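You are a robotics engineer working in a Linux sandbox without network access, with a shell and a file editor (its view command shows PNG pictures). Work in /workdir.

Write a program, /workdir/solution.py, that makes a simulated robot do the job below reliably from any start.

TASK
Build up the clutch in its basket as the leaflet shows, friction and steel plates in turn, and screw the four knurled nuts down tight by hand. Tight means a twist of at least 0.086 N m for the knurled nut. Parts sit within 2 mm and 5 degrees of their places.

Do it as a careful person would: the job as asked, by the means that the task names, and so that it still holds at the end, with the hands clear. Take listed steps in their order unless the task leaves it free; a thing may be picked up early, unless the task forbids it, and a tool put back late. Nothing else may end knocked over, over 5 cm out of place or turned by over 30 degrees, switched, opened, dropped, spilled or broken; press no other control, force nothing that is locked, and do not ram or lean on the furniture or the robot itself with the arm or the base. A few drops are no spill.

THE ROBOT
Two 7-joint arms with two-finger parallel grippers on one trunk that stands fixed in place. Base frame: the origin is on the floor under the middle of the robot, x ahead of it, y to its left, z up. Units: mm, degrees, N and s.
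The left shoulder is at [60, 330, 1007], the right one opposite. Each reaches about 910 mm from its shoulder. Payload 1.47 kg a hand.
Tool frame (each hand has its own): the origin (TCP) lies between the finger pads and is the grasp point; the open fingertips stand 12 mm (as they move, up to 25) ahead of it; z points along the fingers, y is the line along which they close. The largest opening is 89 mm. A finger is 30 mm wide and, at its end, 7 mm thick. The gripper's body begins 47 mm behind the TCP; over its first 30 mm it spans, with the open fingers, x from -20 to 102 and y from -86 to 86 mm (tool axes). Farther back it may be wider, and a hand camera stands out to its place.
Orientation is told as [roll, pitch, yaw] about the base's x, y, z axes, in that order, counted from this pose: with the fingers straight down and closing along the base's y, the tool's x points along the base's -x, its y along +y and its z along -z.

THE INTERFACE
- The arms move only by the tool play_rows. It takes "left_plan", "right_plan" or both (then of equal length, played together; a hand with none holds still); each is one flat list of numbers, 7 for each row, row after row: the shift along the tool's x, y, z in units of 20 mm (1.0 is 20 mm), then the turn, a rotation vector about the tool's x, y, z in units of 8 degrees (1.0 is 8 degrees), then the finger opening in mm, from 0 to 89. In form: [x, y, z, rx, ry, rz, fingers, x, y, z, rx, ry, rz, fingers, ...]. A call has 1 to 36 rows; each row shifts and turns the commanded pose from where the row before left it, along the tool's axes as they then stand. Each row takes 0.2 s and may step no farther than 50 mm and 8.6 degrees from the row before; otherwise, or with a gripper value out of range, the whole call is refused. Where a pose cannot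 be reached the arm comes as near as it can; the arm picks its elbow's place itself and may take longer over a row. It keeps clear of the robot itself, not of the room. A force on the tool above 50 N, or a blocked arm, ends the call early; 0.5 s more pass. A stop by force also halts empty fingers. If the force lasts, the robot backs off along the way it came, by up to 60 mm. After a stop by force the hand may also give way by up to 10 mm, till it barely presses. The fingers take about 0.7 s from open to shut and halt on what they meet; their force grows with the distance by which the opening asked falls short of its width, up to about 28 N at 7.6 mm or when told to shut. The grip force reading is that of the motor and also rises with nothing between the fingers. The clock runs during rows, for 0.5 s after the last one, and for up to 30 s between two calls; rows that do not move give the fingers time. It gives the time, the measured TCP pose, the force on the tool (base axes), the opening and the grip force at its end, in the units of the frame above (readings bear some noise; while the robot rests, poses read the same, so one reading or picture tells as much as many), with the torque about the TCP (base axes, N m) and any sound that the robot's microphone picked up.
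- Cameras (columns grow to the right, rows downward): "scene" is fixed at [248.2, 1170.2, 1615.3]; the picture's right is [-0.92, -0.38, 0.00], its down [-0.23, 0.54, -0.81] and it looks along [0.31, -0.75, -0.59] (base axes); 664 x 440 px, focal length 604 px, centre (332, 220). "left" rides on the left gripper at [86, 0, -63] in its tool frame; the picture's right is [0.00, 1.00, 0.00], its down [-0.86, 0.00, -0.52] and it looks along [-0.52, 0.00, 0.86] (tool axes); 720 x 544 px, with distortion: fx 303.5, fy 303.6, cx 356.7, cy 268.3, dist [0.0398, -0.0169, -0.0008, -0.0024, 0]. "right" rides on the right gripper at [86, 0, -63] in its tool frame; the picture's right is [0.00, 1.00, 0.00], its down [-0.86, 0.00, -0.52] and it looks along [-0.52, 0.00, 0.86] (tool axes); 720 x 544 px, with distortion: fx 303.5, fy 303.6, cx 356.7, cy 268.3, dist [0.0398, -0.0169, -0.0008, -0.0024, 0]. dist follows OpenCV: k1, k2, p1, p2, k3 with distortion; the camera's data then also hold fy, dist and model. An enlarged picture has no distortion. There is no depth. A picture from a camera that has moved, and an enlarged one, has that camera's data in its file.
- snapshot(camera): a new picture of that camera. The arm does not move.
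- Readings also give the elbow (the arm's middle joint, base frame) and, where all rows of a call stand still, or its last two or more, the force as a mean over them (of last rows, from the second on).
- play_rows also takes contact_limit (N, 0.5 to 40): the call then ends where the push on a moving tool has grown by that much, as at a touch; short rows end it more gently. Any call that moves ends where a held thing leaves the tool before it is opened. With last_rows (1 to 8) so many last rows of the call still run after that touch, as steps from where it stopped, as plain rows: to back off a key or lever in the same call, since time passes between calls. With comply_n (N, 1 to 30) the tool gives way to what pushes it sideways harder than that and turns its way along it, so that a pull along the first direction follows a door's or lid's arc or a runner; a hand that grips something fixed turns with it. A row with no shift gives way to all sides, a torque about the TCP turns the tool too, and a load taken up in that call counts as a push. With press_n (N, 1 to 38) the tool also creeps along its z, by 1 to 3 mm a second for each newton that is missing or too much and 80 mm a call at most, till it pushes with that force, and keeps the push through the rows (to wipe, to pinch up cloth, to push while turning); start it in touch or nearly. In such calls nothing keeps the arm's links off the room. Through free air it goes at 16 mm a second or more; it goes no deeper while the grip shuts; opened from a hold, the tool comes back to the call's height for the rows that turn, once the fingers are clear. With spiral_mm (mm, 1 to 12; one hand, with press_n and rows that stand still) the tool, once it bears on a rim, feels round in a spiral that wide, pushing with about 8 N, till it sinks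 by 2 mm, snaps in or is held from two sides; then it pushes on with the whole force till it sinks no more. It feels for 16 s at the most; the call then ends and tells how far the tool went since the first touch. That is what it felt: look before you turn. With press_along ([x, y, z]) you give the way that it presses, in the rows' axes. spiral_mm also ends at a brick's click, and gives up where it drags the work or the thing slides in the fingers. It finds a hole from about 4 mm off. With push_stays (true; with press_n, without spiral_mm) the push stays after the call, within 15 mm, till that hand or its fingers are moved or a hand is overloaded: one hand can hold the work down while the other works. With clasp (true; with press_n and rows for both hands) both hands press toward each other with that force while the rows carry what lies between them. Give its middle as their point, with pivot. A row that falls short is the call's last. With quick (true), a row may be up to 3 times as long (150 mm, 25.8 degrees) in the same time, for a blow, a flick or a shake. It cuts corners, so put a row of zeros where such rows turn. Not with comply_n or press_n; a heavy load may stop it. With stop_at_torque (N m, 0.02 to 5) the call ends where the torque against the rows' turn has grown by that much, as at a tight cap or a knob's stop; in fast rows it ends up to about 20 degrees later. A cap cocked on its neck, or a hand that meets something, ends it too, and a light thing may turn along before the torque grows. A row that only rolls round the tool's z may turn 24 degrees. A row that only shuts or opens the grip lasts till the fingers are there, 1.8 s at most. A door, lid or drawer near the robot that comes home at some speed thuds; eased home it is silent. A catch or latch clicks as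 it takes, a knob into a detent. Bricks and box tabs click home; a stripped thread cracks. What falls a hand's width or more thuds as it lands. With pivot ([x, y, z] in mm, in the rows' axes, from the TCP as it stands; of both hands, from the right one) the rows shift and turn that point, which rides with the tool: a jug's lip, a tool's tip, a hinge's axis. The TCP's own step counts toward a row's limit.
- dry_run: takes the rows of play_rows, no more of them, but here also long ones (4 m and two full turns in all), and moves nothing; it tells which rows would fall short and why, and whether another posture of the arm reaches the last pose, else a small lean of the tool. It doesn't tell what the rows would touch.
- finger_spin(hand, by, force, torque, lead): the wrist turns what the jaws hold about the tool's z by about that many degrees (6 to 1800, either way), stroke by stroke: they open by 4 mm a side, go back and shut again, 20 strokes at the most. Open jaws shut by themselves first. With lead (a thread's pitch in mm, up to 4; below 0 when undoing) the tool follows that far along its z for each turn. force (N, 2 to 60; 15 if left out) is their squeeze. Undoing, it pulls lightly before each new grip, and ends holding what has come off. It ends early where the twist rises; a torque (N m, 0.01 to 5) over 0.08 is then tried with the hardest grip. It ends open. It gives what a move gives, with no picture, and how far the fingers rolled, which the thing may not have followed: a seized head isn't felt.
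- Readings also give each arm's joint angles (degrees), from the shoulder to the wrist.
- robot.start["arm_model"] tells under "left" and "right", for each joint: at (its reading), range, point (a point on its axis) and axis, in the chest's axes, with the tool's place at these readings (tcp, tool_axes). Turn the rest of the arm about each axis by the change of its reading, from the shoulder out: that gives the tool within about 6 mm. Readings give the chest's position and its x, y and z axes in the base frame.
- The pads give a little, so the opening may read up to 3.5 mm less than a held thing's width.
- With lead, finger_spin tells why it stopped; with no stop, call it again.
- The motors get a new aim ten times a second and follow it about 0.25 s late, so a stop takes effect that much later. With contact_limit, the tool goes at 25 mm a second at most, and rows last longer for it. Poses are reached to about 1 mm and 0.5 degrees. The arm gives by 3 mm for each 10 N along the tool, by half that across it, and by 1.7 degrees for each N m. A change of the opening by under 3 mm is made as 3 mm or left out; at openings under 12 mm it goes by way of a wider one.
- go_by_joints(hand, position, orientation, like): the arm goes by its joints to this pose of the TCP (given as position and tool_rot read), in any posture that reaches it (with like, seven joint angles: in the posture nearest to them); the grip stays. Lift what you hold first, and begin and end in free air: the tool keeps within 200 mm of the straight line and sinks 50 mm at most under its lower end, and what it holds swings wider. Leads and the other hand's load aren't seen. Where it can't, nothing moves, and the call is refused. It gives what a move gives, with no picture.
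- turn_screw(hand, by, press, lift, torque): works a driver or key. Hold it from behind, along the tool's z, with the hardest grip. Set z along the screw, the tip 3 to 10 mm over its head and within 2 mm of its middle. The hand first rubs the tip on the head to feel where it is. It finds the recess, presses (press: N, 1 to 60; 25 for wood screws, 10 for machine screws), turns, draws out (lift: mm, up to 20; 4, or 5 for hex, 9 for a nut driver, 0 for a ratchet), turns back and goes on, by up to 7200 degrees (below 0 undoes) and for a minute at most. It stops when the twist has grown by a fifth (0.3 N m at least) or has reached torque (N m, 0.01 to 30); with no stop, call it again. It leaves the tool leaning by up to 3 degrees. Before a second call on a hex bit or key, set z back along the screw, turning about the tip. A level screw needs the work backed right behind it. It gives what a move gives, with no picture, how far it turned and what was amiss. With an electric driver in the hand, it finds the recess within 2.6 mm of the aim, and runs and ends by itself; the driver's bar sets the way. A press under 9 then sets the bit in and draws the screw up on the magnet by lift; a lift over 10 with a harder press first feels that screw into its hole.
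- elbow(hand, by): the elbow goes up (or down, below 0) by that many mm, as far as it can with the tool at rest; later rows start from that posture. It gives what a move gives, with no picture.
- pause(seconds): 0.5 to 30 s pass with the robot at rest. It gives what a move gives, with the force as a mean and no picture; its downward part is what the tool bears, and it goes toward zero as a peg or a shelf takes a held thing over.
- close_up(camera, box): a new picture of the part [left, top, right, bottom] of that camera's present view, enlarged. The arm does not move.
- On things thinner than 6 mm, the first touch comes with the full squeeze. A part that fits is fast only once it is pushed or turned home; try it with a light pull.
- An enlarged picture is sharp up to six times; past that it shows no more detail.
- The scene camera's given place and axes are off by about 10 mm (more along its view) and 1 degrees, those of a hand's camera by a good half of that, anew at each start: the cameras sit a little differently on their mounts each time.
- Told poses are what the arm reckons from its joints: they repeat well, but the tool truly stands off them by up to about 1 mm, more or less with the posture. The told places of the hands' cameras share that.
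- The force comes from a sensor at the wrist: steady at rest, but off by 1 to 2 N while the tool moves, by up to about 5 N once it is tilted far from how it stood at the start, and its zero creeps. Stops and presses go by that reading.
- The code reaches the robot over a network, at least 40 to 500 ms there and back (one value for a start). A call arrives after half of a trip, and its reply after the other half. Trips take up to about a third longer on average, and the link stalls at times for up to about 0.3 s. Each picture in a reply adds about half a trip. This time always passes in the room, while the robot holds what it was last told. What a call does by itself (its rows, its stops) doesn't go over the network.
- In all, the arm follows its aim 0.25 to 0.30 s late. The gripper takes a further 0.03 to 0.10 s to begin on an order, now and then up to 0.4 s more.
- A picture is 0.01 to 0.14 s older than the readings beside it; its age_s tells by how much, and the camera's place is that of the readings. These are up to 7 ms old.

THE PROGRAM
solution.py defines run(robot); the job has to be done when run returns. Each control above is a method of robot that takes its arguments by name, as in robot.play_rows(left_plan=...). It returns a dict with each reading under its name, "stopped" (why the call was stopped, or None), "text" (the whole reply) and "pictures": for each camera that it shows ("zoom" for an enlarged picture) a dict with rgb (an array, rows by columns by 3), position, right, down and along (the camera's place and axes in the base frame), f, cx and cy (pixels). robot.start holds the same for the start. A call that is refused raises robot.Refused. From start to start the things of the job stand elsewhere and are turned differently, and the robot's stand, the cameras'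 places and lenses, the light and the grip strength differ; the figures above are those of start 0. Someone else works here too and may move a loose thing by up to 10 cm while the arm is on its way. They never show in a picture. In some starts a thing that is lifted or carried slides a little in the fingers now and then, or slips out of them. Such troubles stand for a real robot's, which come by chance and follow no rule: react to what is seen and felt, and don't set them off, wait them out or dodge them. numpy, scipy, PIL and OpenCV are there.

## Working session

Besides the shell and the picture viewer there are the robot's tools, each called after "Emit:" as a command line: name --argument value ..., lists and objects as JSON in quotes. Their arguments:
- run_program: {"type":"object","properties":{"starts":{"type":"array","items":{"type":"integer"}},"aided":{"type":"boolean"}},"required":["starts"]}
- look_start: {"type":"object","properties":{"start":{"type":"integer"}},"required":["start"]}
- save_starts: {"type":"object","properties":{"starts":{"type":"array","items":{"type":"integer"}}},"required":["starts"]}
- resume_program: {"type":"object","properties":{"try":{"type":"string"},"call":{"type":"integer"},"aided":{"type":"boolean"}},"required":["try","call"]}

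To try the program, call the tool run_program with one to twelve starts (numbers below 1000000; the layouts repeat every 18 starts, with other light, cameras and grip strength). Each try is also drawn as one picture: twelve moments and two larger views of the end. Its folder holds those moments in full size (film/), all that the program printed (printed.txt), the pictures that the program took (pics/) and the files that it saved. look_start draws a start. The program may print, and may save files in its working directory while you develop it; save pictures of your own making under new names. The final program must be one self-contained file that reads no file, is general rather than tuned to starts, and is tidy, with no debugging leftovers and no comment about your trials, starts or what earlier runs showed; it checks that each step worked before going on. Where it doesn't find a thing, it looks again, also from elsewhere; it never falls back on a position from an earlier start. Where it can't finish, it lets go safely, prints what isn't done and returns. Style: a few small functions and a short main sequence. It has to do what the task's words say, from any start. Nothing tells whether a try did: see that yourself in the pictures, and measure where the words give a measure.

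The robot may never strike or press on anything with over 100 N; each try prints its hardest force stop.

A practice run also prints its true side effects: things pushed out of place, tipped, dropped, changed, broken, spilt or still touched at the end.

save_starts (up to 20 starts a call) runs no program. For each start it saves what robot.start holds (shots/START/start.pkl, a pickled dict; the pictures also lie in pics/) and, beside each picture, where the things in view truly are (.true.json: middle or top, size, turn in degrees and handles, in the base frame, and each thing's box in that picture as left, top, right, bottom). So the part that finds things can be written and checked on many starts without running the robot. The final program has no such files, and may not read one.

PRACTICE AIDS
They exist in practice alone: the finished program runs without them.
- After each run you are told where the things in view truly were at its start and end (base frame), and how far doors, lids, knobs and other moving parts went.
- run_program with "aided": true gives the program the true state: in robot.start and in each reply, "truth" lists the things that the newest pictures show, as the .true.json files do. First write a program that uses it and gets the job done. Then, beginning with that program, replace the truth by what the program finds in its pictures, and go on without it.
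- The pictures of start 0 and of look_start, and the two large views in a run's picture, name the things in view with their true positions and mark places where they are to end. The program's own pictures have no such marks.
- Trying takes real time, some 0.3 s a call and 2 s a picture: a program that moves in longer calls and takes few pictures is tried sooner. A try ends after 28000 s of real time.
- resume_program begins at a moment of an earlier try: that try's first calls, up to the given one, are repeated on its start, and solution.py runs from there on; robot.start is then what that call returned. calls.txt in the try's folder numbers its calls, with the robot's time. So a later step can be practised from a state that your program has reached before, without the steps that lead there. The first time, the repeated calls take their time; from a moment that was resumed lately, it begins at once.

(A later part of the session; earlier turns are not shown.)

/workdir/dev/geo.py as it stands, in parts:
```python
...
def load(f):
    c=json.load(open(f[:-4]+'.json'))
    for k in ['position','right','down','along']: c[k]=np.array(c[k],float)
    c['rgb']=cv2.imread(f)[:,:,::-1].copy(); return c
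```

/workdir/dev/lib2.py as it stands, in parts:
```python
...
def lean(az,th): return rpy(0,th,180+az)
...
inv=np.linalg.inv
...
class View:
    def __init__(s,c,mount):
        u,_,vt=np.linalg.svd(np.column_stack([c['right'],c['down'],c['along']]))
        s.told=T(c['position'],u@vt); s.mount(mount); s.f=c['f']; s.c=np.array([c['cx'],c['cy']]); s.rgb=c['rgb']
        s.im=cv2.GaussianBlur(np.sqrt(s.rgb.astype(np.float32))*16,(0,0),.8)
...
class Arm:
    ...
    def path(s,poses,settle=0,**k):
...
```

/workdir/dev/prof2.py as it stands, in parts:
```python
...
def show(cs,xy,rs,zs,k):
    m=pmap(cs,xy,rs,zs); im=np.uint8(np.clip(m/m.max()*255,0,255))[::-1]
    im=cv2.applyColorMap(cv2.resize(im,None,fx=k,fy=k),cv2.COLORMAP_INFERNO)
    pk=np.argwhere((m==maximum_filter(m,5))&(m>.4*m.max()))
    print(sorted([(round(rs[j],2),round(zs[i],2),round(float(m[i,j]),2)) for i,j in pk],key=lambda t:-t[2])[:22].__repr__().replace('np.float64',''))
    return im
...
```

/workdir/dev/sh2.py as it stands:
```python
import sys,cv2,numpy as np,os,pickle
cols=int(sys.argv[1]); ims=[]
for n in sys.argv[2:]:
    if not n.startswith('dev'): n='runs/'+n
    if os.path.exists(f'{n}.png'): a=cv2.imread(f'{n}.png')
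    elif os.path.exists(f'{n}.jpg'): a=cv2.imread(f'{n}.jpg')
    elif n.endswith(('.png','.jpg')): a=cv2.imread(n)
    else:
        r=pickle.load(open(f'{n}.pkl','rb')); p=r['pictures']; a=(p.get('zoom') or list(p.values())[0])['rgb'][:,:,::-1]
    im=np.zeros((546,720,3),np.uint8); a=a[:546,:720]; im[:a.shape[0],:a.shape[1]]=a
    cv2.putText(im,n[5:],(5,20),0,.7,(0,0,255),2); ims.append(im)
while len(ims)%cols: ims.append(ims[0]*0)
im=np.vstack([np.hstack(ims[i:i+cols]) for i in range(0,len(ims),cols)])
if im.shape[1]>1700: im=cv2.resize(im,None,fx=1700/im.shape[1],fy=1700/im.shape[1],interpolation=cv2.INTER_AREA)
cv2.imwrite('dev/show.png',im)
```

View /workdir/dev/show.png

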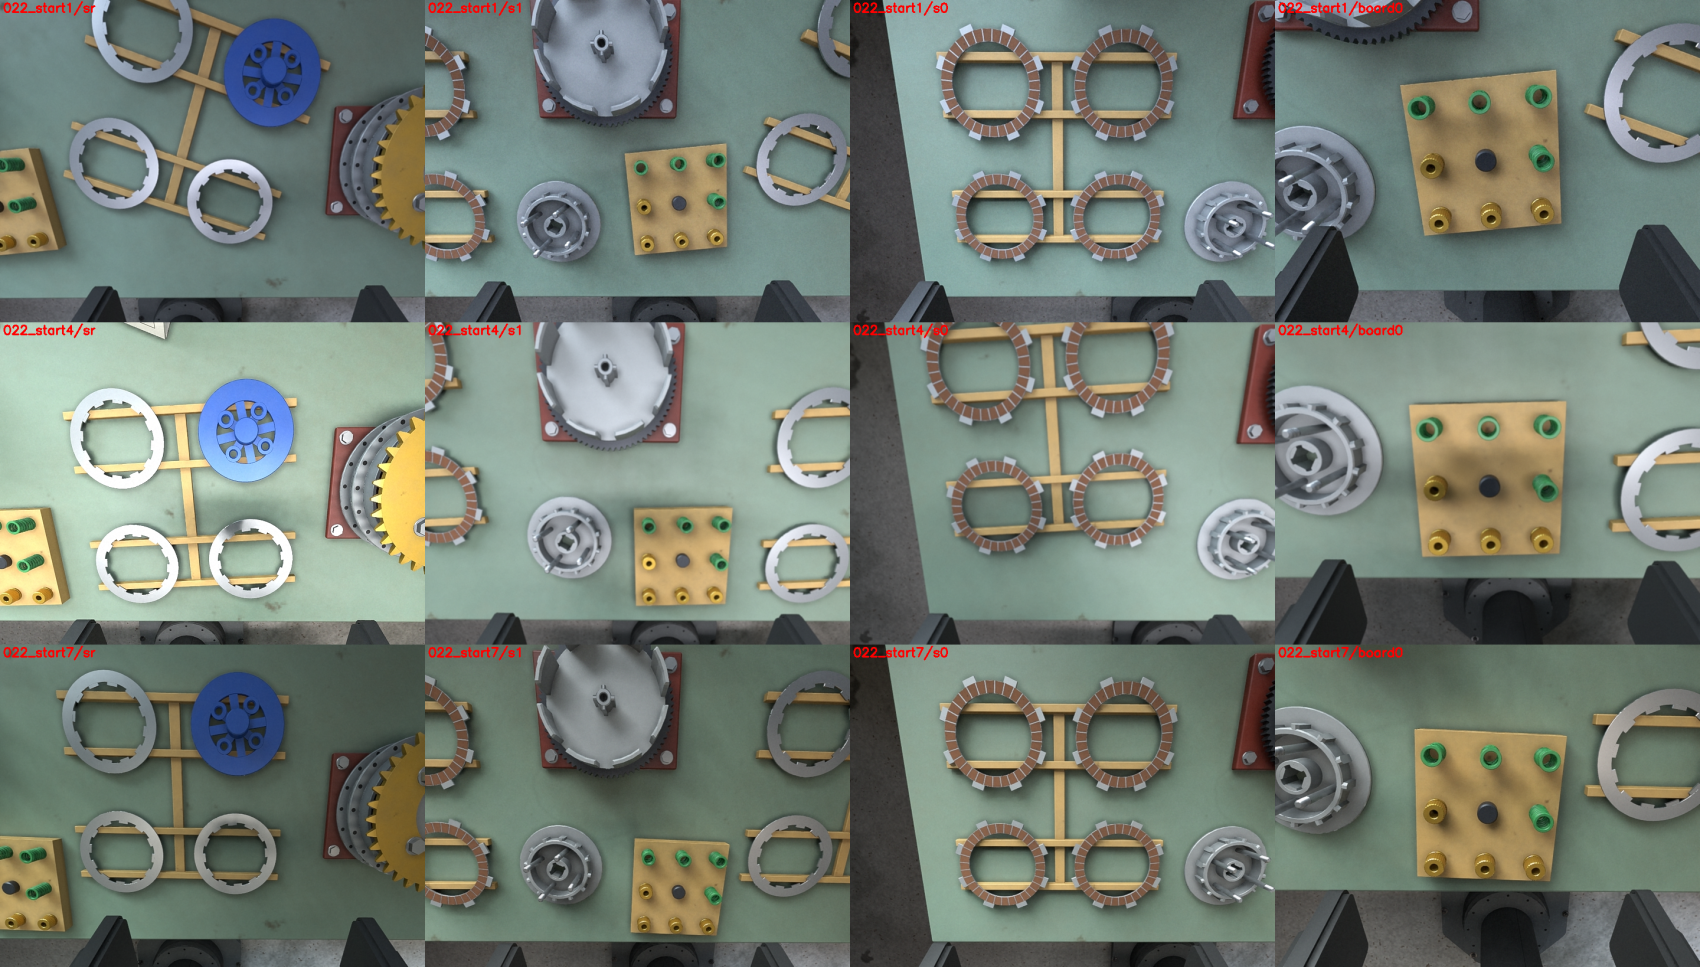

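```bash
cd /workdir; mkdir -p src; cat > src/a_geo.py <<'EOF'
"""Build up a motorcycle clutch in its basket and screw its four knurled nuts down.

The parts are found by fitting models of their edges to the hand cameras' pictures.
Poses are 4x4 matrices in the base frame, in mm and degrees.  A part's origin is the
middle of its underside.
"""
from dataclasses import dataclass

import cv2
import numpy as np
from numpy.linalg import inv, norm
from scipy.ndimage import maximum_filter
from scipy.optimize import least_squares
from scipy.spatial.transform import Rotation


class Trouble(Exception):
    """A step did not work."""


# ---------------------------------------------------------------- poses

def shift(x=0., y=0., z=0., rx=0., ry=0., rz=0.):
    """The pose with this place and rotation vector."""
    pose = np.eye(4)
    pose[:3, :3] = Rotation.from_rotvec([rx, ry, rz], degrees=True).as_matrix()
    pose[:3, 3] = x, y, z
    return pose


def between(a, b):
    """The six numbers of the shift that leads from pose a to pose b."""
    step = inv(a) @ b
    return np.r_[step[:3, 3], Rotation.from_matrix(step[:3, :3]).as_rotvec(degrees=True)]


def raised(pose, height):
    return shift(z=height) @ pose


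def yaw_of(pose):
    return np.degrees(np.arctan2(pose[1, 0], pose[0, 0]))


def tilt_of(pose):
    return np.degrees(np.arccos(np.clip(pose[2, 2], -1, 1)))


def apart(a, b):
    """The level distance between two poses."""
    return norm(a[:2, 3] - b[:2, 3])


def wrap(angle, period=360.):
    return (angle + period / 2) % period - period / 2


def hand_pose(point, heading, lean, ahead=0.):
    """Fingers down and leaning toward the heading, with the point that far ahead of the TCP."""
    return shift(*point, rz=heading) @ shift(ry=-lean) @ shift(rx=180) @ shift(z=-ahead)


# ---------------------------------------------------------------- the parts' edges
# An edge model has one row for each sample: a point and the edge's direction there.

def arc(radius, z, count, start=0, end=360, x=0):
    a = np.radians(start + (np.arange(count) + .5) * (end - start) / count)
    return np.c_[x + radius * np.cos(a), radius * np.sin(a), z + 0 * a, -np.sin(a), np.cos(a), 0 * a]


def line(p, q, count):
    way = np.subtract(q, p)
    return np.c_[p + np.outer((np.arange(count) + .5) / count, way), np.tile(way / norm(way), (count, 1))]


def tooth(root, tip, half, z, count):
    return np.vstack([line((tip, -.85 * half, z), (tip, .85 * half, z), count + 1)]
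                     + [line((root, y, z), (tip, y, z), count) for y in (half, -half)])


def placed(edges, pose):
    return np.c_[edges[:, :3] @ pose[:3, :3].T + pose[:3, 3], edges[:, 3:] @ pose[:3, :3].T]


def around(count, *edges, start=0):
    return np.vstack([placed(np.vstack(edges), shift(rz=start + 360 * i / count)) for i in range(count)])


@dataclass(eq=False)
class Part:
    name: str
    edges: np.ndarray
    period: float   # the turn after which it looks the same; 0 if it is round
    colour: str
    face: tuple     # radius and height of a ring on it that has this colour

    @property
    def radius(self):
        return norm(self.edges[:, :2], axis=1).max()

    @property
    def height(self):
        return self.edges[:, 2].max()


BASKET = Part('basket', np.vstack([
    around(8, arc(53.8, 30, 8, 10, 35), arc(56.6, 30, 8, 10, 35), arc(52.3, 28.3, 8, 10, 35)),
    arc(4, 20, 20), around(4, arc(6.25, 20, 5, 20, 70), tooth(6.5, 9.5, 1.2, 20, 2))]), 90, 'grey', (25, 0))
HUB = Part('hub', np.vstack([
    arc(50.9, 3.4, 100), arc(32.15, 21.2, 80), arc(12.6, 21.2, 40),
    around(12, arc(35.5, 21.2, 4, 7, 23), tooth(36, 39.5, 1.26, 21.2, 2)),
    around(4, arc(1.95, 57.7, 12, x=25), start=45)]), 90, 'grey', (34, 21.2))
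FRICTION = Part('friction plate', around(
    8, arc(40.7, 3, 12, 0, 45), arc(51.5, 3, 8, 9, 36), tooth(52, 57.5, 6.45, 3, 4)), 45, 'brown', (46, 3))
STEEL = Part('steel plate', around(
    12, arc(50.9, 2, 10, 0, 30), arc(39.9, 2, 3, -6, 6),
    placed(tooth(39.3, 36.8, 5.25, 2, 3), shift(rz=15))), 30, 'grey', (46, 2))
PRESSURE = Part('pressure plate', np.vstack([
    arc(51.1, 3.9, 100), arc(11.5, 22, 40), around(4, arc(31.6, 3.9, 6, 11, 30), arc(31.6, 3.9, 6, 60, 79)),
    around(4, arc(4.9, 5.1, 16, x=25), arc(8.3, 5.1, 20, x=25), start=45)]), 90, 'blue', (42, 3.9))
LIFTER = Part('lifter', arc(7.3, 25, 40), 0, 'grey', (4, 25))
SPRING = Part('spring', np.vstack([arc(7.25, 24, 40), arc(5.06, 24, 28)]), 0, 'green', (6.2, 24))
NUT = Part('nut', np.vstack([arc(7.8, 14, 40), arc(3.25, 14, 24)]), 0, 'yellow', (5.5, 14))
EOF
cat > src/b_see.py <<'EOF'


# ---------------------------------------------------------------- seeing

# How far a fit may depart from its guess: x, y, z and the turns about them.
RESTING = (5, 5, .02, .01, .01, 5)
LEVEL = (5, 5, 5, .01, .01, 5)
FREE = (5, 5, 5, 5, 5, 5)


class View:
    """An enlarged picture and the pose of the camera that took it."""

    def __init__(self, picture, mount):
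        u, _, vt = np.linalg.svd(np.column_stack([picture[axis] for axis in ('right', 'down', 'along')]))
        self.told = shift(*picture['position'])
        self.told[:3, :3] = u @ vt
        self.pose = self.told @ mount
        self.focal, self.centre = picture['f'], np.array([picture['cx'], picture['cy']])
        self.rgb = picture['rgb']
        self.image = cv2.GaussianBlur(16 * np.sqrt(self.rgb.astype(np.float32)), (0, 0), .8)

    def pixels(self, points):
        q = (points - self.pose[:3, 3]) @ self.pose[:3, :3]
        return self.centre + self.focal * q[..., :2] / np.maximum(q[..., 2:], 1)

    def sample(self, pixels):
        at = pixels.astype(np.float32)
        return cv2.remap(self.image, at[..., 0], at[..., 1], cv2.INTER_LINEAR, borderMode=cv2.BORDER_REPLICATE)

    def shows(self, pixels):
        return ((pixels > 3) & (pixels < np.array(self.image.shape[1::-1]) - 4)).all(-1)

    def from_above(self, pose, half, step):
        """The square round a pose in its own plane, as if seen from straight above."""
        span = np.arange(-half, half + 1) * step
        pixels = self.pixels(pose[:3, 3] + span[:, None, None] * pose[:3, 1] + span[:, None] * pose[:3, 0])
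        return self.sample(pixels), self.shows(pixels)

    def nearest_edges(self, edges, reach):
        """For each sample: the pixel of the edge within reach, the edge's normal and its weight."""
        at = self.pixels(edges[:, :3])
        along = self.pixels(edges[:, :3] + .1 * edges[:, 3:]) - at
        along /= norm(along, axis=1, keepdims=True) + 1e-9
        normal = along @ [[0, 1], [-1, 0]]
        offsets = np.arange(-reach - 2, reach + 2.1, .5)
        across = at[:, None] + offsets[:, None] * normal[:, None]
        profile = np.mean([self.sample(across + k * along[:, None]) for k in (-2, 0, 2)], axis=0)
        slope = norm(profile[:, 2:] - profile[:, :-2], axis=-1)
        before, here, after, offsets = slope[:, :-2], slope[:, 1:-1], slope[:, 2:], offsets[2:-2]
        merit = (here >= after) * (here > before) * here / (here + 10) * np.exp(-(offsets / reach) ** 2)
        best = np.arange(len(at)), merit.argmax(1)
        bend = np.minimum(before[best] - 2 * here[best] + after[best], -1e-6)
        offset = offsets[best[1]] + np.clip((before[best] - after[best]) / bend / 4, -.25, .25)
        weight = self.shows(at) * (merit[best] > 0) * np.clip((here[best] - 2) / 8, 0, 1)
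        return at + offset[:, None] * normal, normal, weight

    def colour(self, part, pose):
        ring = self.pixels(placed(arc(*part.face, 60), pose)[None, :, :3])
        rgb = np.median((self.sample(ring)[0] / 16) ** 2, axis=0)
        hue, saturation, _ = cv2.cvtColor(rgb[None, None] / 255, cv2.COLOR_RGB2HSV)[0, 0]
        if saturation < (.45 if hue > 180 else .27):
            return 'grey'
        return 'brown' if hue < 28 or hue > 300 else 'yellow' if hue < 80 else 'green' if hue < 180 else 'blue'


def solve(model, spread, reaches):
    """The numbers x for which the (view, edges) pairs of model(x) match, and the share that does."""
    x, stiffness = np.zeros(len(spread)), np.diag(1 / np.square(spread))

    def misses(x):
        return np.concatenate([((view.pixels(edges[:, :3]) - pixel) * normal).sum(1)
                               for (view, edges), (pixel, normal, _) in zip(model(x), seen)])

    for reach in reaches:
        seen = [view.nearest_edges(edges, reach) for view, edges in model(x)]
        weight, miss, step = np.concatenate([s[2] for s in seen]), misses(x), np.zeros(len(x))
        slope = np.column_stack([(misses(x + 1e-3 * e) - miss) / 1e-3 for e in np.eye(len(x))])
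        for _ in range(6):
            weighted = slope.T * weight / (1 + ((miss + slope @ step) / (reach / 4)) ** 2)
            step = -np.linalg.solve(weighted @ slope + stiffness, weighted @ miss + stiffness @ x)
        x = x + step
    return x, np.mean((abs(misses(x)) < 1.2) * weight)


def fit(views, part, guess, spread):
    """The pose near the guess at which the part's edges match the views, and how well they do."""
    spread = np.array(spread) * [1, 1, 1, 1, 1, 1 if part.period else .001]
    x, score = solve(lambda x: [(view, placed(part.edges, guess @ shift(*x))) for view in views],
                     spread, (10, 7, 5, 4, 3, 2, 2))
    return guess @ shift(*x), score


def edge_field(image, shown):
    """Each pixel's edge direction, as cosine and sine of twice its angle, weak where it is faint."""
    image = cv2.GaussianBlur(image, (0, 0), .7)
    dx, dy = cv2.Sobel(image, -1, 1, 0), cv2.Sobel(image, -1, 0, 1)
    field = np.dstack([(dy * dy - dx * dx).sum(2), -2 * (dx * dy).sum(2)])
    field *= (shown / ((dx * dx + dy * dy).sum(2) + 1200))[..., None]
    return cv2.GaussianBlur(field, (0, 0), .8)


def likely_poses(view, part, guess, reach):
    """The best few places and turns within reach of the guess, in its plane, for the part's edges."""
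    step = max(part.radius / 50, .3)
    size, span = int(part.radius / step) + 2, int(reach / step) + 1
    levels = 4 * np.round(part.edges[:, 2] / 4)
    turns = np.arange(0, part.period or 1, 3)
    match = 0
    for level in np.unique(levels):
        edges = part.edges[levels == level]
        field = edge_field(*view.from_above(guess @ shift(z=edges[:, 2].mean()), size + span, step))
        stencils = np.zeros((len(turns), 2 * size + 1, 2 * size + 1, 2), np.float32)
        for stencil, turn in zip(stencils, turns):
            x, y, _, dx, dy, _ = placed(edges, shift(rz=turn)).T
            cells = tuple(np.round(np.array([y, x]) / step).astype(int) + size)
            np.add.at(stencil, cells, np.c_[dx * dx - dy * dy, 2 * dx * dy] / len(part.edges))
        match = match + np.array([cv2.matchTemplate(field, stencil, cv2.TM_CCORR) for stencil in stencils])
    best = match.max(0)
    rows, columns = np.nonzero((best == maximum_filter(best, size)) & (best > .15))
    return [guess @ shift((c - span) * step, (r - span) * step, rz=wrap(turns[match[:, r, c].argmax()], part.period or 1))
            for _, r, c in sorted(zip(-best[rows, columns], rows, columns))[:12]]


def spot(view, part, guess, reach, spread=LEVEL, least=.4):
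    """All poses within reach of the guess at which the view shows the part, the nearest first."""
    fits = [fit([view], part, pose, spread) for pose in likely_poses(view, part, guess, reach)]
    poses = [pose for pose, score in fits if score > least and view.colour(part, pose) == part.colour]
    return sorted(poses, key=lambda pose: apart(pose, guess))


def find_mount(views, poses, part):
    """The camera's true pose relative to its told one, from several views of one part."""
    in_camera = [inv(view.pose) @ pose for view, pose in zip(views, poses)]
    leeway = np.array([6, 6, 6, .7, .7, .7])

    def scatter(x):
        places = np.array([(view.told @ shift(*x) @ seen)[:3, 3] for view, seen in zip(views, in_camera)])
        return np.r_[(places - places.mean(0)).ravel() / .3, x / leeway]

    mount = shift(*least_squares(scatter, np.zeros(6), loss='soft_l1').x)
    pose = views[-1].told @ mount @ in_camera[-1]
    pose = shift(*pose[:3, 3], rz=yaw_of(pose))

    def model(x):
        for view in views:
            view.pose = view.told @ mount @ shift(*x[:6])
        return [(view, placed(part.edges, pose @ shift(*x[6:]))) for view in views]

    x, score = solve(model, (*leeway, *LEVEL), (8, 6, 4, 3, 2, 2))
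    return mount @ shift(*x[:6]), pose @ shift(*x[6:]), score
EOF
cat > dev/off.py <<'EOF'
import pickle,glob,time,sys,json
exec(open('src/a_geo.py').read()+open('src/b_see.py').read())
np.set_printoptions(precision=2,suppress=True,linewidth=190)
def pic(s,n,run='022'): return pickle.load(open(f'runs/{run}_start{s}/{n}.pkl','rb'))['pictures']['zoom']
def truth(s): return pickle.load(open(f'runs/022_start{s}/truth.pkl','rb'))
def v6(M): return between(np.eye(4),M)
EOF
cat > dev/o1.py <<'EOF'
exec(open('dev/off.py').read())
print(hand_pose((0,0,0),20,10)); sys.path.insert(0,'dev'); import lib2; print(lib2.lean(20,10))
mounts={}
for s in range(12):
    tr=truth(s)
    for side,sv,c,part,g in (('left','s0','cl',FRICTION,(690,430)),('right','sr','cr',STEEL,(690,-170))):
        t=time.time(); v=View(pic(s,sv),np.eye(4)); P=spot(v,part,shift(*g,749),180); t1=time.time()-t
        p=min(P,key=lambda p:p[0,3]+p[1,3]); V=[View(pic(s,f'{c}{i}'),np.eye(4)) for i in range(8)]
        Q=[spot(v,part,p,25) for v in V]
        if not all(Q): print('miss',s,side,[len(q) for q in Q]); V=[v for v,q in zip(V,Q) if q]; Q=[q for q in Q if q]
        m,pose,sc=find_mount(V,[q[0] for q in Q],part); mounts[s,side]=m
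        tp=min(tr[part.name],key=lambda k:k[0]+k[1])
        res=np.array([between(pose,fit([v],part,pose,LEVEL)[0])[:3] for v in V])
        print(s,side,len(P),v6(m),v6(pose)[[0,1,2,5]]-[*tp[:2],749,0],round(sc,2),'res',abs(res).max(0),round(t1,1),round(time.time()-t,1))
pickle.dump(mounts,open('dev/mounts.pkl','wb'))
EOF
python3 dev/o1.py
```

```text
[[ 0.93  0.34  0.16  0.  ]
 [ 0.34 -0.94  0.06  0.  ]
 [ 0.17  0.   -0.98  0.  ]
 [ 0.    0.    0.    1.  ]]
[[ 0.93  0.34  0.16]
 [ 0.34 -0.94  0.06]
 [ 0.17  0.   -0.98]]
0 left 4 [ 2.38 -7.38  0.03 -0.29  0.43  0.49] [-0.11 -0.46 -0.42 18.33] 0.8 res [0.17 0.27 0.19] 0.2 0.7
0 right 3 [-0.39 -1.2   5.14 -0.72  0.04  0.1 ] [ -1.27  -0.17  -0.48 -15.7 ] 0.89 res [0.07 0.2  0.26] 0.3 0.9
1 left 4 [-1.52  5.6   7.34  0.61  0.41  0.34] [  0.34   0.24   0.16 -22.66] 0.91 res [0.13 0.12 0.23] 0.2 0.7
1 right 3 [-1.14  3.31  3.74  0.79  0.07  0.31] [ 0.34 -0.66 -0.96  2.27] 0.87 res [0.13 0.13 0.21] 0.3 0.9
miss 2 left [1, 1, 0, 1, 1, 0, 1, 1]
2 left 4 [-0.35  1.59 -1.2  -0.18 -0.54  0.79] [ -0.64   0.13  -0.14 -22.88] 0.87 res [0.11 0.31 0.19] 0.2 0.7
2 right 3 [-4.04 -1.76 -3.53 -0.19  0.15  0.48] [  1.03  -0.75   0.76 -14.38] 0.9 res [0.15 0.24 0.35] 0.3 0.9
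3 left 4 [-0.3   0.9  -2.85  0.3  -0.46  0.17] [ -0.25  -0.09  -1.51 -21.36] 0.87 res [0.08 0.29 0.21] 0.2 0.7
3 right 3 [ 4.75  7.03 -1.1  -0.58 -0.49  0.27] [ 1.76  0.21 -0.26 11.89] 0.91 res [0.3  0.12 0.16] 0.3 0.9
4 left 4 [-4.67  1.49  8.03  0.25  0.33 -0.2 ] [ -0.12   0.6   -0.08 -19.21] 0.83 res [0.16 0.14 0.1 ] 0.2 0.7
4 right 3 [ 5.17 -1.52  6.63  0.06 -0.72  0.01] [ 0.14  0.3  -0.21 -6.23] 0.93 res [0.16 0.15 0.28] 0.3 0.9
5 left 4 [ 4.72 -1.04  2.68  0.24 -0.07  0.32] [ -0.39   0.59  -1.49 -21.97] 0.85 res [0.45 0.39 0.22] 0.2 0.7
5 right 3 [-5.03 -0.6  -2.46 -0.42 -0.12  0.11] [-0.36  1.52 -0.88 -9.15] 0.81 res [0.26 0.13 0.2 ] 0.3 0.9
6 left 4 [ 1.35  4.24  0.13 -0.    0.13  0.73] [  0.11   0.76   0.55 -22.63] 0.86 res [0.2  0.16 0.27] 0.2 0.7
6 right 3 [ 2.53 -6.54  6.65  0.38  0.46 -0.9 ] [  0.76  -0.07  -1.03 -11.63] 0.85 res [0.27 0.12 0.28] 0.3 0.9
7 left 4 [-1.92 -3.4   0.66 -0.21  0.44 -0.11] [ 0.08 -0.27 -0.34 22.44] 0.89 res [0.19 0.2  0.2 ] 0.2 0.7
7 right 3 [-1.12  8.64 -4.36  1.05 -0.01 -0.23] [ -0.54   0.36  -1.07 -10.05] 0.91 res [0.18 0.34 0.3 ] 0.3 0.8
8 left 4 [ 0.52  9.04  3.91 -0.5   0.26 -0.09] [ 0.83 -1.47 -0.09 22.35] 0.88 res [0.07 0.21 0.29] 0.2 0.7
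8 right 3 [  1.59  -8.98 -14.16  -0.37  -0.27   0.01] [ 0.52 -0.43 -1.13  2.44] 0.89 res [0.18 0.24 0.19] 0.2 0.8
9 left 4 [ 5.25  0.09 -3.16 -0.21  0.18 -0.21] [ 0.38 -0.69 -0.04 20.19] 0.88 res [0.11 0.17 0.24] 0.2 0.7
9 right 3 [-6.41  3.07  2.24  0.53  0.13  0.99] [-0.69  1.09 -0.96  8.99] 0.91 res [0.1  0.17 0.28] 0.2 0.8
10 left 4 [ 2.03 -0.63  1.22 -0.02  0.04  0.15] [ -0.66  -0.14  -0.25 -19.05] 0.84 res [0.2  0.18 0.3 ] 0.2 0.6
10 right 3 [ 2.77 -3.96 -2.03  0.41  0.31  0.45] [ 1.39 -0.53  0.01  8.85] 0.95 res [0.2  0.11 0.23] 0.2 0.8
11 left 4 [-4.86  0.21 15.07 -0.23  0.16  0.4 ] [ -0.87  -1.06  -0.72 -21.07] 0.89 res [0.16 0.18 0.25] 0.2 0.7
11 right 3 [-5.87  2.98 10.72 -0.48  0.22  0.59] [ 0.39  1.34 -0.15  8.62] 0.88 res [0.22 0.21 0.32] 0.3 0.9
```

```bash
cd /workdir; cat > dev/o2.py <<'EOF'
exec(open('dev/off.py').read())
mounts=pickle.load(open('dev/mounts.pkl','rb'))
def hsv(v,part,pose):
    ring = v.pixels(placed(arc(*part.face, 60), pose)[None, :, :3]); rgb = np.median((v.sample(ring)[0] / 16) ** 2, axis=0)
    return cv2.cvtColor(rgb[None, None] / 255, cv2.COLOR_RGB2HSV)[0, 0]
names={HUB:'clutch hub',FRICTION:'friction plate',STEEL:'steel plate',PRESSURE:'pressure plate',LIFTER:'clutch lifter',SPRING:'clutch spring',NUT:'knurled nut',BASKET:None}
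for part,z,pics,reach,spread in ((FRICTION,749,['s0','cl2','cl5'],180,LEVEL),(STEEL,749,['sr','st','cr2','cr6'],180,LEVEL),(PRESSURE,749,['sr','pp'],180,LEVEL),(HUB,740,['s1','hub0','hub1'],180,LEVEL),(BASKET,776,['s1','bk0','bk1'],180,LEVEL),
    (LIFTER,742.3,['s1','board0','board1'],130,RESTING),(SPRING,758,['s1','board0','board1'],130,RESTING),(NUT,758,['s1','board0','board1'],130,RESTING)):
  for n in pics:
    good=[];bad=[];H=[];E=[];t=time.time(); cnt=[]; rank=0
    for s in range(12):
        tr=truth(s); T_=np.array(list(tr[names[part]])) if names[part] else np.array([[785,160,0]])
        v=View(pic(s,n),mounts[s,'right' if n in('sr','st','pp') or n[:2]=='cr' else 'left'])
        c=v.pose[:3,3]+v.pose[:3,2]*(z-v.pose[2,3])/v.pose[2,2]; k=0
        for i,p in enumerate(likely_poses(v,part,shift(*c),reach)):
            q,sc=fit([v],part,p,spread); d=norm(T_[:,:2]-q[:2,3],axis=1)
            if d.min()<4: good.append(sc); H.append(hsv(v,part,q)); E.append(np.r_[q[:2,3]-T_[d.argmin(),:2],q[2,3]-z,yaw_of(q)]); k+=1; rank=max(rank,i)
            elif v.colour(part,q)==part.colour: bad.append(sc)
        cnt.append(k)
    H=np.array(H); E=np.array(E)
    print(f'{part.name[:6]:6} {n:6}',''.join(map(str,cnt)),'rank',rank,'good',np.sort(good)[:3],'bad',np.sort(bad)[-3:],'hsv',H.min(0),H.max(0),'err',abs(E[:,:2]).max().round(1),E[:,2].mean().round(1),E[:,2].std().round(1),round((time.time()-t)/12,1))
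    if part is BASKET: print(E[:,3])
EOF
python3 dev/o2.py; python3 dev/sh2.py 3 022_start2/{cl2,cl5} 022_start{2,4}/{board1,bk1}
```

```text
fricti s0     444424444444 rank 3 good [0.78 0.78 0.79] bad [] hsv [17.76  0.33  0.33] [24.24  0.54  0.55] err 1.9 -0.6 1.0 0.2
fricti cl2    111111111111 rank 0 good [0.8  0.85 0.85] bad [] hsv [17.3   0.29  0.3 ] [25.64  0.44  0.54] err 1.5 -0.3 0.6 0.1
fricti cl5    111111111111 rank 0 good [0.79 0.82 0.83] bad [] hsv [18.85  0.35  0.38] [24.85  0.52  0.51] err 1.3 -0.3 0.6 0.1
steel  sr     323233332332 rank 2 good [0.96 0.99 0.99] bad [0.19 0.2  0.22] hsv [6.79 0.   0.47] [359.93   0.14   1.  ] err 2.2 -0.5 0.4 0.3
steel  st     222322222323 rank 4 good [0.25 0.29 0.29] bad [0.2  0.21 0.22] hsv [16.2   0.    0.33] [352.76   0.12   1.  ] err 2.2 -0.5 0.7 0.3
steel  cr2    111111111111 rank 0 good [0.82 0.85 0.87] bad [] hsv [16.2   0.01  0.4 ] [287.59   0.15   0.86] err 1.6 -0.5 0.6 0.2
steel  cr6    111111111111 rank 0 good [0.79 0.83 0.85] bad [] hsv [21.89  0.01  0.29] [292.69   0.1    0.64] err 1.7 -0.5 0.6 0.2
pressu sr     111111111111 rank 0 good [0.81 0.86 0.86] bad [] hsv [220.03   0.53   0.45] [224.77   0.68   1.  ] err 2.5 -2.1 1.2 0.6
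pressu pp     111111111111 rank 0 good [0.72 0.73 0.77] bad [] hsv [220.84   0.57   0.39] [224.96   0.68   0.9 ] err 2.1 -2.4 0.8 0.5
hub    s1     111111111111 rank 0 good [0.83 0.84 0.84] bad [0.38 0.4  0.4 ] hsv [23.89  0.03  0.54] [218.36   0.16   0.79] err 1.4 0.3 0.9 0.8
hub    hub0   111111111111 rank 0 good [0.74 0.75 0.75] bad [0.22 0.24 0.26] hsv [25.16  0.02  0.48] [215.59   0.18   0.66] err 1.1 -0.5 0.7 0.8
hub    hub1   111111111111 rank 0 good [0.67 0.67 0.68] bad [] hsv [23.76  0.03  0.4 ] [212.79   0.18   0.67] err 1.7 -0.4 0.6 0.8
basket s1     111111111111 rank 0 good [0.59 0.6  0.62] bad [0.26 0.27 0.28] hsv [26.1   0.02  0.56] [216.78   0.16   0.81] err 2.4 2.0 0.8 0.8
[-0.75 -0.32 -0.4  -0.74 -0.82 -1.06 -0.36 -1.41 -0.25 -1.33 -0.67 -0.39]
basket bk0    111111111111 rank 0 good [0.68 0.72 0.72] bad [0.18 0.18 0.2 ] hsv [25.59  0.02  0.43] [215.64   0.18   0.56] err 1.9 1.6 0.8 0.8
[ 2.94  4.85 -4.59  1.98  3.06 -2.45  3.65 -4.34  1.7   3.98  0.    4.03]
basket bk1    111111111111 rank 0 good [0.63 0.65 0.65] bad [0.06 0.12] hsv [21.6   0.04  0.34] [217.51   0.18   0.52] err 2.0 1.5 0.7 0.7
[-0.63  4.65 -4.76  4.32 -4.36 -4.1   4.95  4.43  4.28 -4.53  4.09  4.45]
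lifter s1     111111111111 rank 8 good [0.81 0.82 0.82] bad [0.85 0.87 0.87] hsv [20.21  0.03  0.22] [234.64   0.2    0.43] err 1.5 0.0 0.0 0.2
lifter board0 111111111111 rank 4 good [0.75 0.76 0.77] bad [0.63 0.66 0.77] hsv [207.98   0.08   0.12] [237.14   0.27   0.23] err 1.1 0.0 0.0 0.2
lifter board1 111111111111 rank 5 good [0.56 0.57 0.59] bad [] hsv [210.45   0.07   0.1 ] [244.42   0.28   0.22] err 1.4 -0.0 0.0 0.2
spring s1     444444444444 rank 5 good [0.69 0.7  0.72] bad [0.7  0.73 0.76] hsv [86.16  0.27  0.42] [141.3    0.48   0.69] err 1.9 -0.0 0.0 0.2
spring board0 444444444444 rank 3 good [0.87 0.87 0.87] bad [] hsv [99.25  0.26  0.43] [143.78   0.54   0.83] err 1.3 -0.0 0.0 0.2
spring board1 444444444444 rank 3 good [0.72 0.73 0.79] bad [0.33 0.43] hsv [103.13   0.29   0.41] [144.54   0.58   0.79] err 1.7 -0.0 0.0 0.2
nut    s1     222222222222 rank 3 good [0.67 0.73 0.74] bad [0.98 0.98 0.98] hsv [37.4   0.61  0.52] [44.63  0.71  0.98] err 2.0 -0.0 0.0 0.2
nut    board0 222222222222 rank 2 good [0.83 0.83 0.84] bad [0.97 0.98 0.98] hsv [37.63  0.63  0.53] [44.96  0.73  0.86] err 1.7 -0.0 0.0 0.2
nut    board1 222222222222 rank 3 good [0.87 0.89 0.89] bad [0.94 0.95 0.97] hsv [36.65  0.64  0.48] [44.79  0.75  0.66] err 1.9 0.0 0.0 0.2
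```

View /workdir/dev/show.png

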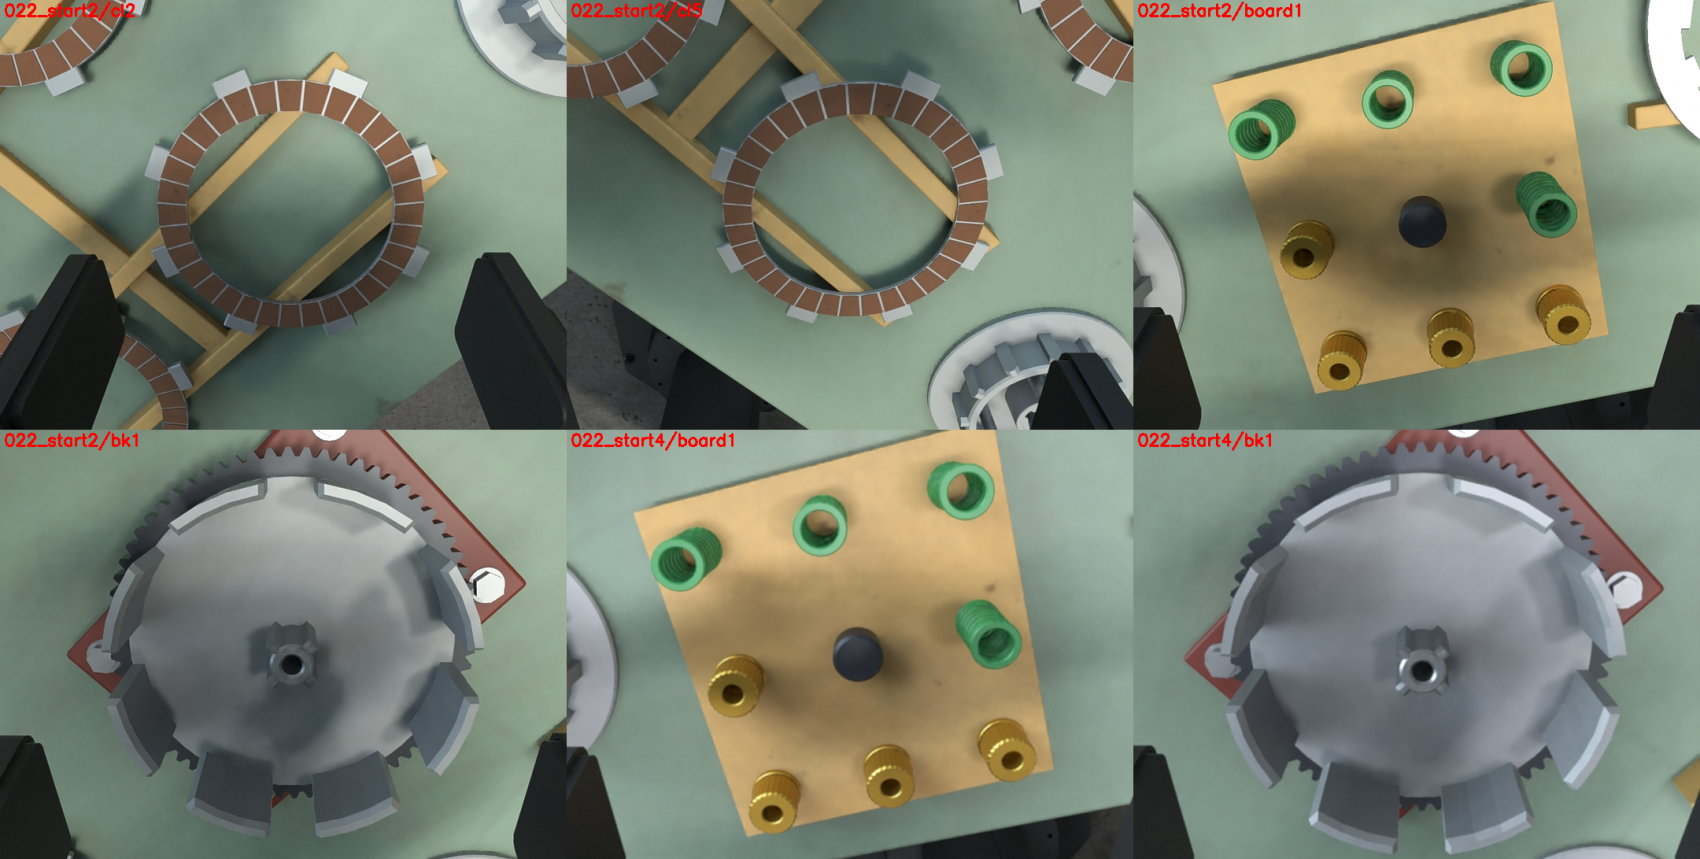

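```bash
cd /workdir; cat > dev/o3.py <<'EOF'
exec(open('dev/off.py').read())
mounts=pickle.load(open('dev/mounts.pkl','rb'))
def draw(c,E):
    im=c.rgb[:,:,::-1].copy()
    for u in c.pixels(E[:,:3]): cv2.circle(im,tuple((u*16).astype(int)),12,(0,0,255),-1,cv2.LINE_AA,4)
    return im
def dims(model,d0,sets,poses,spread=.7):
    n=len(d0); k=len(sets)
    fn=lambda x:[(v,placed(model(*(d0+x[:n])),poses[i]@shift(*x[n+4*i:n+4*i+3],rz=x[n+4*i+3]))) for i,V in enumerate(sets) for v in V]
    x,s=solve(fn,[*(np.ones(n)*spread),*[5]*(4*k)],(8,6,4,3,2,2,2)); print('dims',d0+x[:n],round(s,2))
    P=[poses[i]@shift(*x[n+4*i:n+4*i+3],rz=x[n+4*i+3]) for i in range(k)]
    return d0+x[:n],P,fn(x)
if __name__=='__main__':
    def bk(r1,r2,r3,z3,w,w2,zs,rh,rs,rt,wt):
        return np.vstack([around(8,arc(r1,30,8,11,34),arc(r2,30,8,11,34),arc(r3,z3,8,11,34),*[line((52.8,y,30),(55.8,y,30),4) for y in(w,-w)],*[line((52,y,z3),(55.8,y,z3),4) for y in(w2,-w2)]),
           arc(rh,zs,20),around(4,arc(rs,zs,5,20,70),tooth(6.5,rt,wt,zs,2))])
    sets=[[View(pic(s,n),mounts[s,'left']) for n in('s1','bk0','bk1')] for s in range(12)]
    P=[fit(V,BASKET,shift(*spot(V[0],BASKET,shift(785,160,777),20)[0][:3,3]),(5,5,5,.01,.01,.01))[0] for V in sets]
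    d,P,o=dims(bk,np.array([53.8,56.6,52.3,28.3,9,7.5,20,4,6.25,9.5,1.2]),sets,P)
    print(np.array([v6(p)[[0,1,2,5]] for p in P]).T)
    a=[cv2.resize(draw(*o[i])[0:300,200:600],None,fx=2,fy=2,interpolation=cv2.INTER_CUBIC) for i in (8,7)]
    b=[cv2.resize(draw(*o[i])[244:544,200:600],None,fx=2,fy=2,interpolation=cv2.INTER_CUBIC) for i in (8,7)]
    cv2.imwrite('dev/show.png',np.vstack([np.hstack(a),np.hstack(b)]))
EOF
python3 dev/o3.py
```

```text
dims [54.1  56.9  52.58 27.95  8.94  7.46 20.24  3.15  7.    9.47  0.89] 0.73
[[785.21 785.39 784.34 784.58 785.11 784.9  785.03 785.09 785.23 784.96 784.73 784.66]
 [159.33 160.16 160.49 159.01 160.72 160.99 160.84 159.67 158.18 159.59 159.59 159.01]
 [776.34 777.43 776.87 775.14 777.02 775.13 777.83 776.83 777.31 777.   776.84 776.27]
 [ -0.1   -0.24  -0.43  -0.15  -0.05   0.38  -0.2   -0.14  -0.18  -0.02  -0.09  -0.05]]
```

View /workdir/dev/show.png

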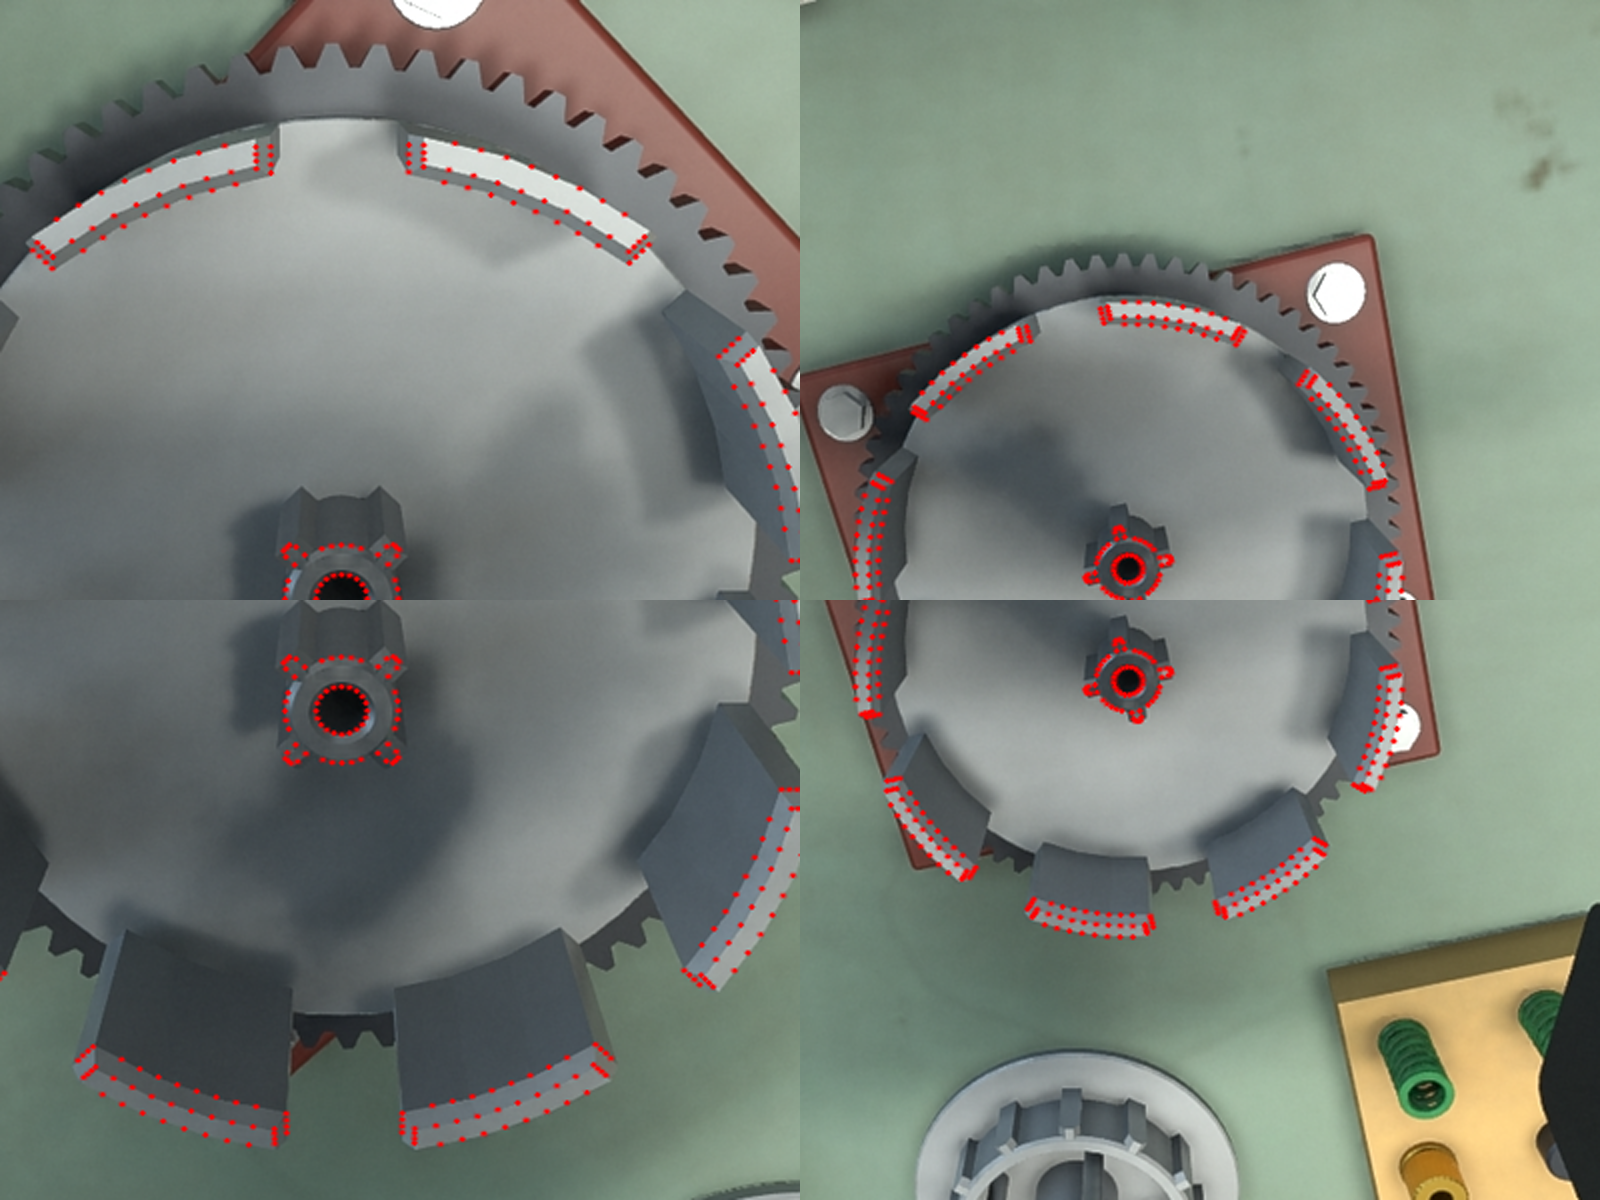

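```bash
cd /workdir; cat > dev/o4.py <<'EOF'
exec(open('dev/o3.py').read().split("if __name__")[0])
def run(part,model,d0,names,side,z,spread=LEVEL,sp=.7,ns=12):
    sets=[];P=[]
    for s in range(ns):
        V=[View(pic(s,n),mounts[s,side]) for n in names]; v=V[-1]
        c=v.pose[:3,3]+v.pose[:3,2]*(z-v.pose[2,3])/v.pose[2,2]
        Q=[fit([v],part,p,spread) for p in likely_poses(v,part,shift(*c),100)]
        Q=[q for q,sc in Q if sc>.5 and (part.period or v.colour(part,q)==part.colour)]
        for q in sorted(Q,key=lambda q:norm(q[:3,3]-c))[:1 if part.period or part is LIFTER else 2]: sets.append(V); P.append(q)
    d,P,o=dims(model,np.array(d0,float),sets,P,sp); print(part.name,'z',np.mean([p[2,3] for p in P])-z,np.std([p[2,3] for p in P])); return o
ims=[]
o=run(HUB,lambda a,za,b,zb,c,d,e,w,rs,zs,R:np.vstack([arc(a,za,100),arc(b,22,80),arc(c,zb,40),around(12,arc(d,22,4,7,23),tooth(36,e,w,22,2)),around(4,arc(rs,zs,12,x=R),start=45)]),[50.9,4,32.15,22,12.6,35.5,39.5,1.26,1.95,58,25],['s1','hub0','hub1'],'left',740); ims.append(draw(*o[8]))
o=run(PRESSURE,lambda a,k,zk,b,h,c,zc,R:np.vstack([arc(a,4,100),arc(k,zk,40),around(4,arc(b,4,6,11,30),arc(b,4,6,60,79)),around(4,arc(h,zc,16,x=R),arc(c,zc,20,x=R),start=45)]),[51.1,11.5,22,31.6,4.9,8.3,5.1,25],['sr','pp'],'right',749); ims.append(draw(*o[5]))
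o=run(FRICTION,lambda a,b,c,w:around(8,arc(a,3,12,0,45),arc(b,3,8,9,36),tooth(52,c,w,3,4)),[40.7,51.5,57.5,6.45],['cl0','cl2','cl4','cl5','cl6'],'left',749)
o=run(STEEL,lambda a,b,c,w:around(12,arc(a,2,10,0,30),arc(b,2,3,-6,6),placed(tooth(39.3,c,w,2,3),shift(rz=15))),[50.9,39.9,36.8,5.25],['cr0','cr2','cr4','cr5','cr6'],'right',749)
o=run(SPRING,lambda a,b:np.vstack([arc(a,24,40),arc(b,24,28)]),[7.25,5.06],['s1','board0','board1'],'left',758,RESTING)
o=run(NUT,lambda a,b:np.vstack([arc(a,14,40),arc(b,14,28)]),[7.8,3.25],['s1','board0','board1'],'left',758,RESTING)
o=run(LIFTER,lambda a:arc(a,25,40),[7.3],['s1','board0','board1'],'left',742.3,RESTING)
cv2.imwrite('dev/o.png',np.hstack([i[:540] for i in ims]))
EOF
python3 dev/o4.py; python3 dev/sh2.py 3 016_start0/{la,lb,le} 017_start0/{na,nb,n0}
```

```text
dims [51.03  3.91 32.05 21.52 12.91 35.62 39.56  1.25  1.86 58.71 25.12] 0.79
hub z -0.9814028807410295 0.6796261860258629
dims [50.53 11.46 21.48 31.09  4.68  8.47  4.5  25.1 ] 0.87
pressure plate z 0.6235825248307947 0.43682068839705707
dims [40.59 51.55 57.57  6.35] 0.89
friction plate z -0.3695487430469484 0.5680780699583445
dims [50.86 39.97 36.89  5.26] 0.9
steel plate z -0.5071247783488388 0.5457638301179106
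dims [7.22 4.96] 0.87
spring z -0.13053963268885127 1.300113685662904
dims [7.87 3.21] 0.85
nut z -1.1186907877284966 1.0514557771714765
dims [7.95] 0.9
lifter z -1.5915992380527086 0.6922456846204391
```

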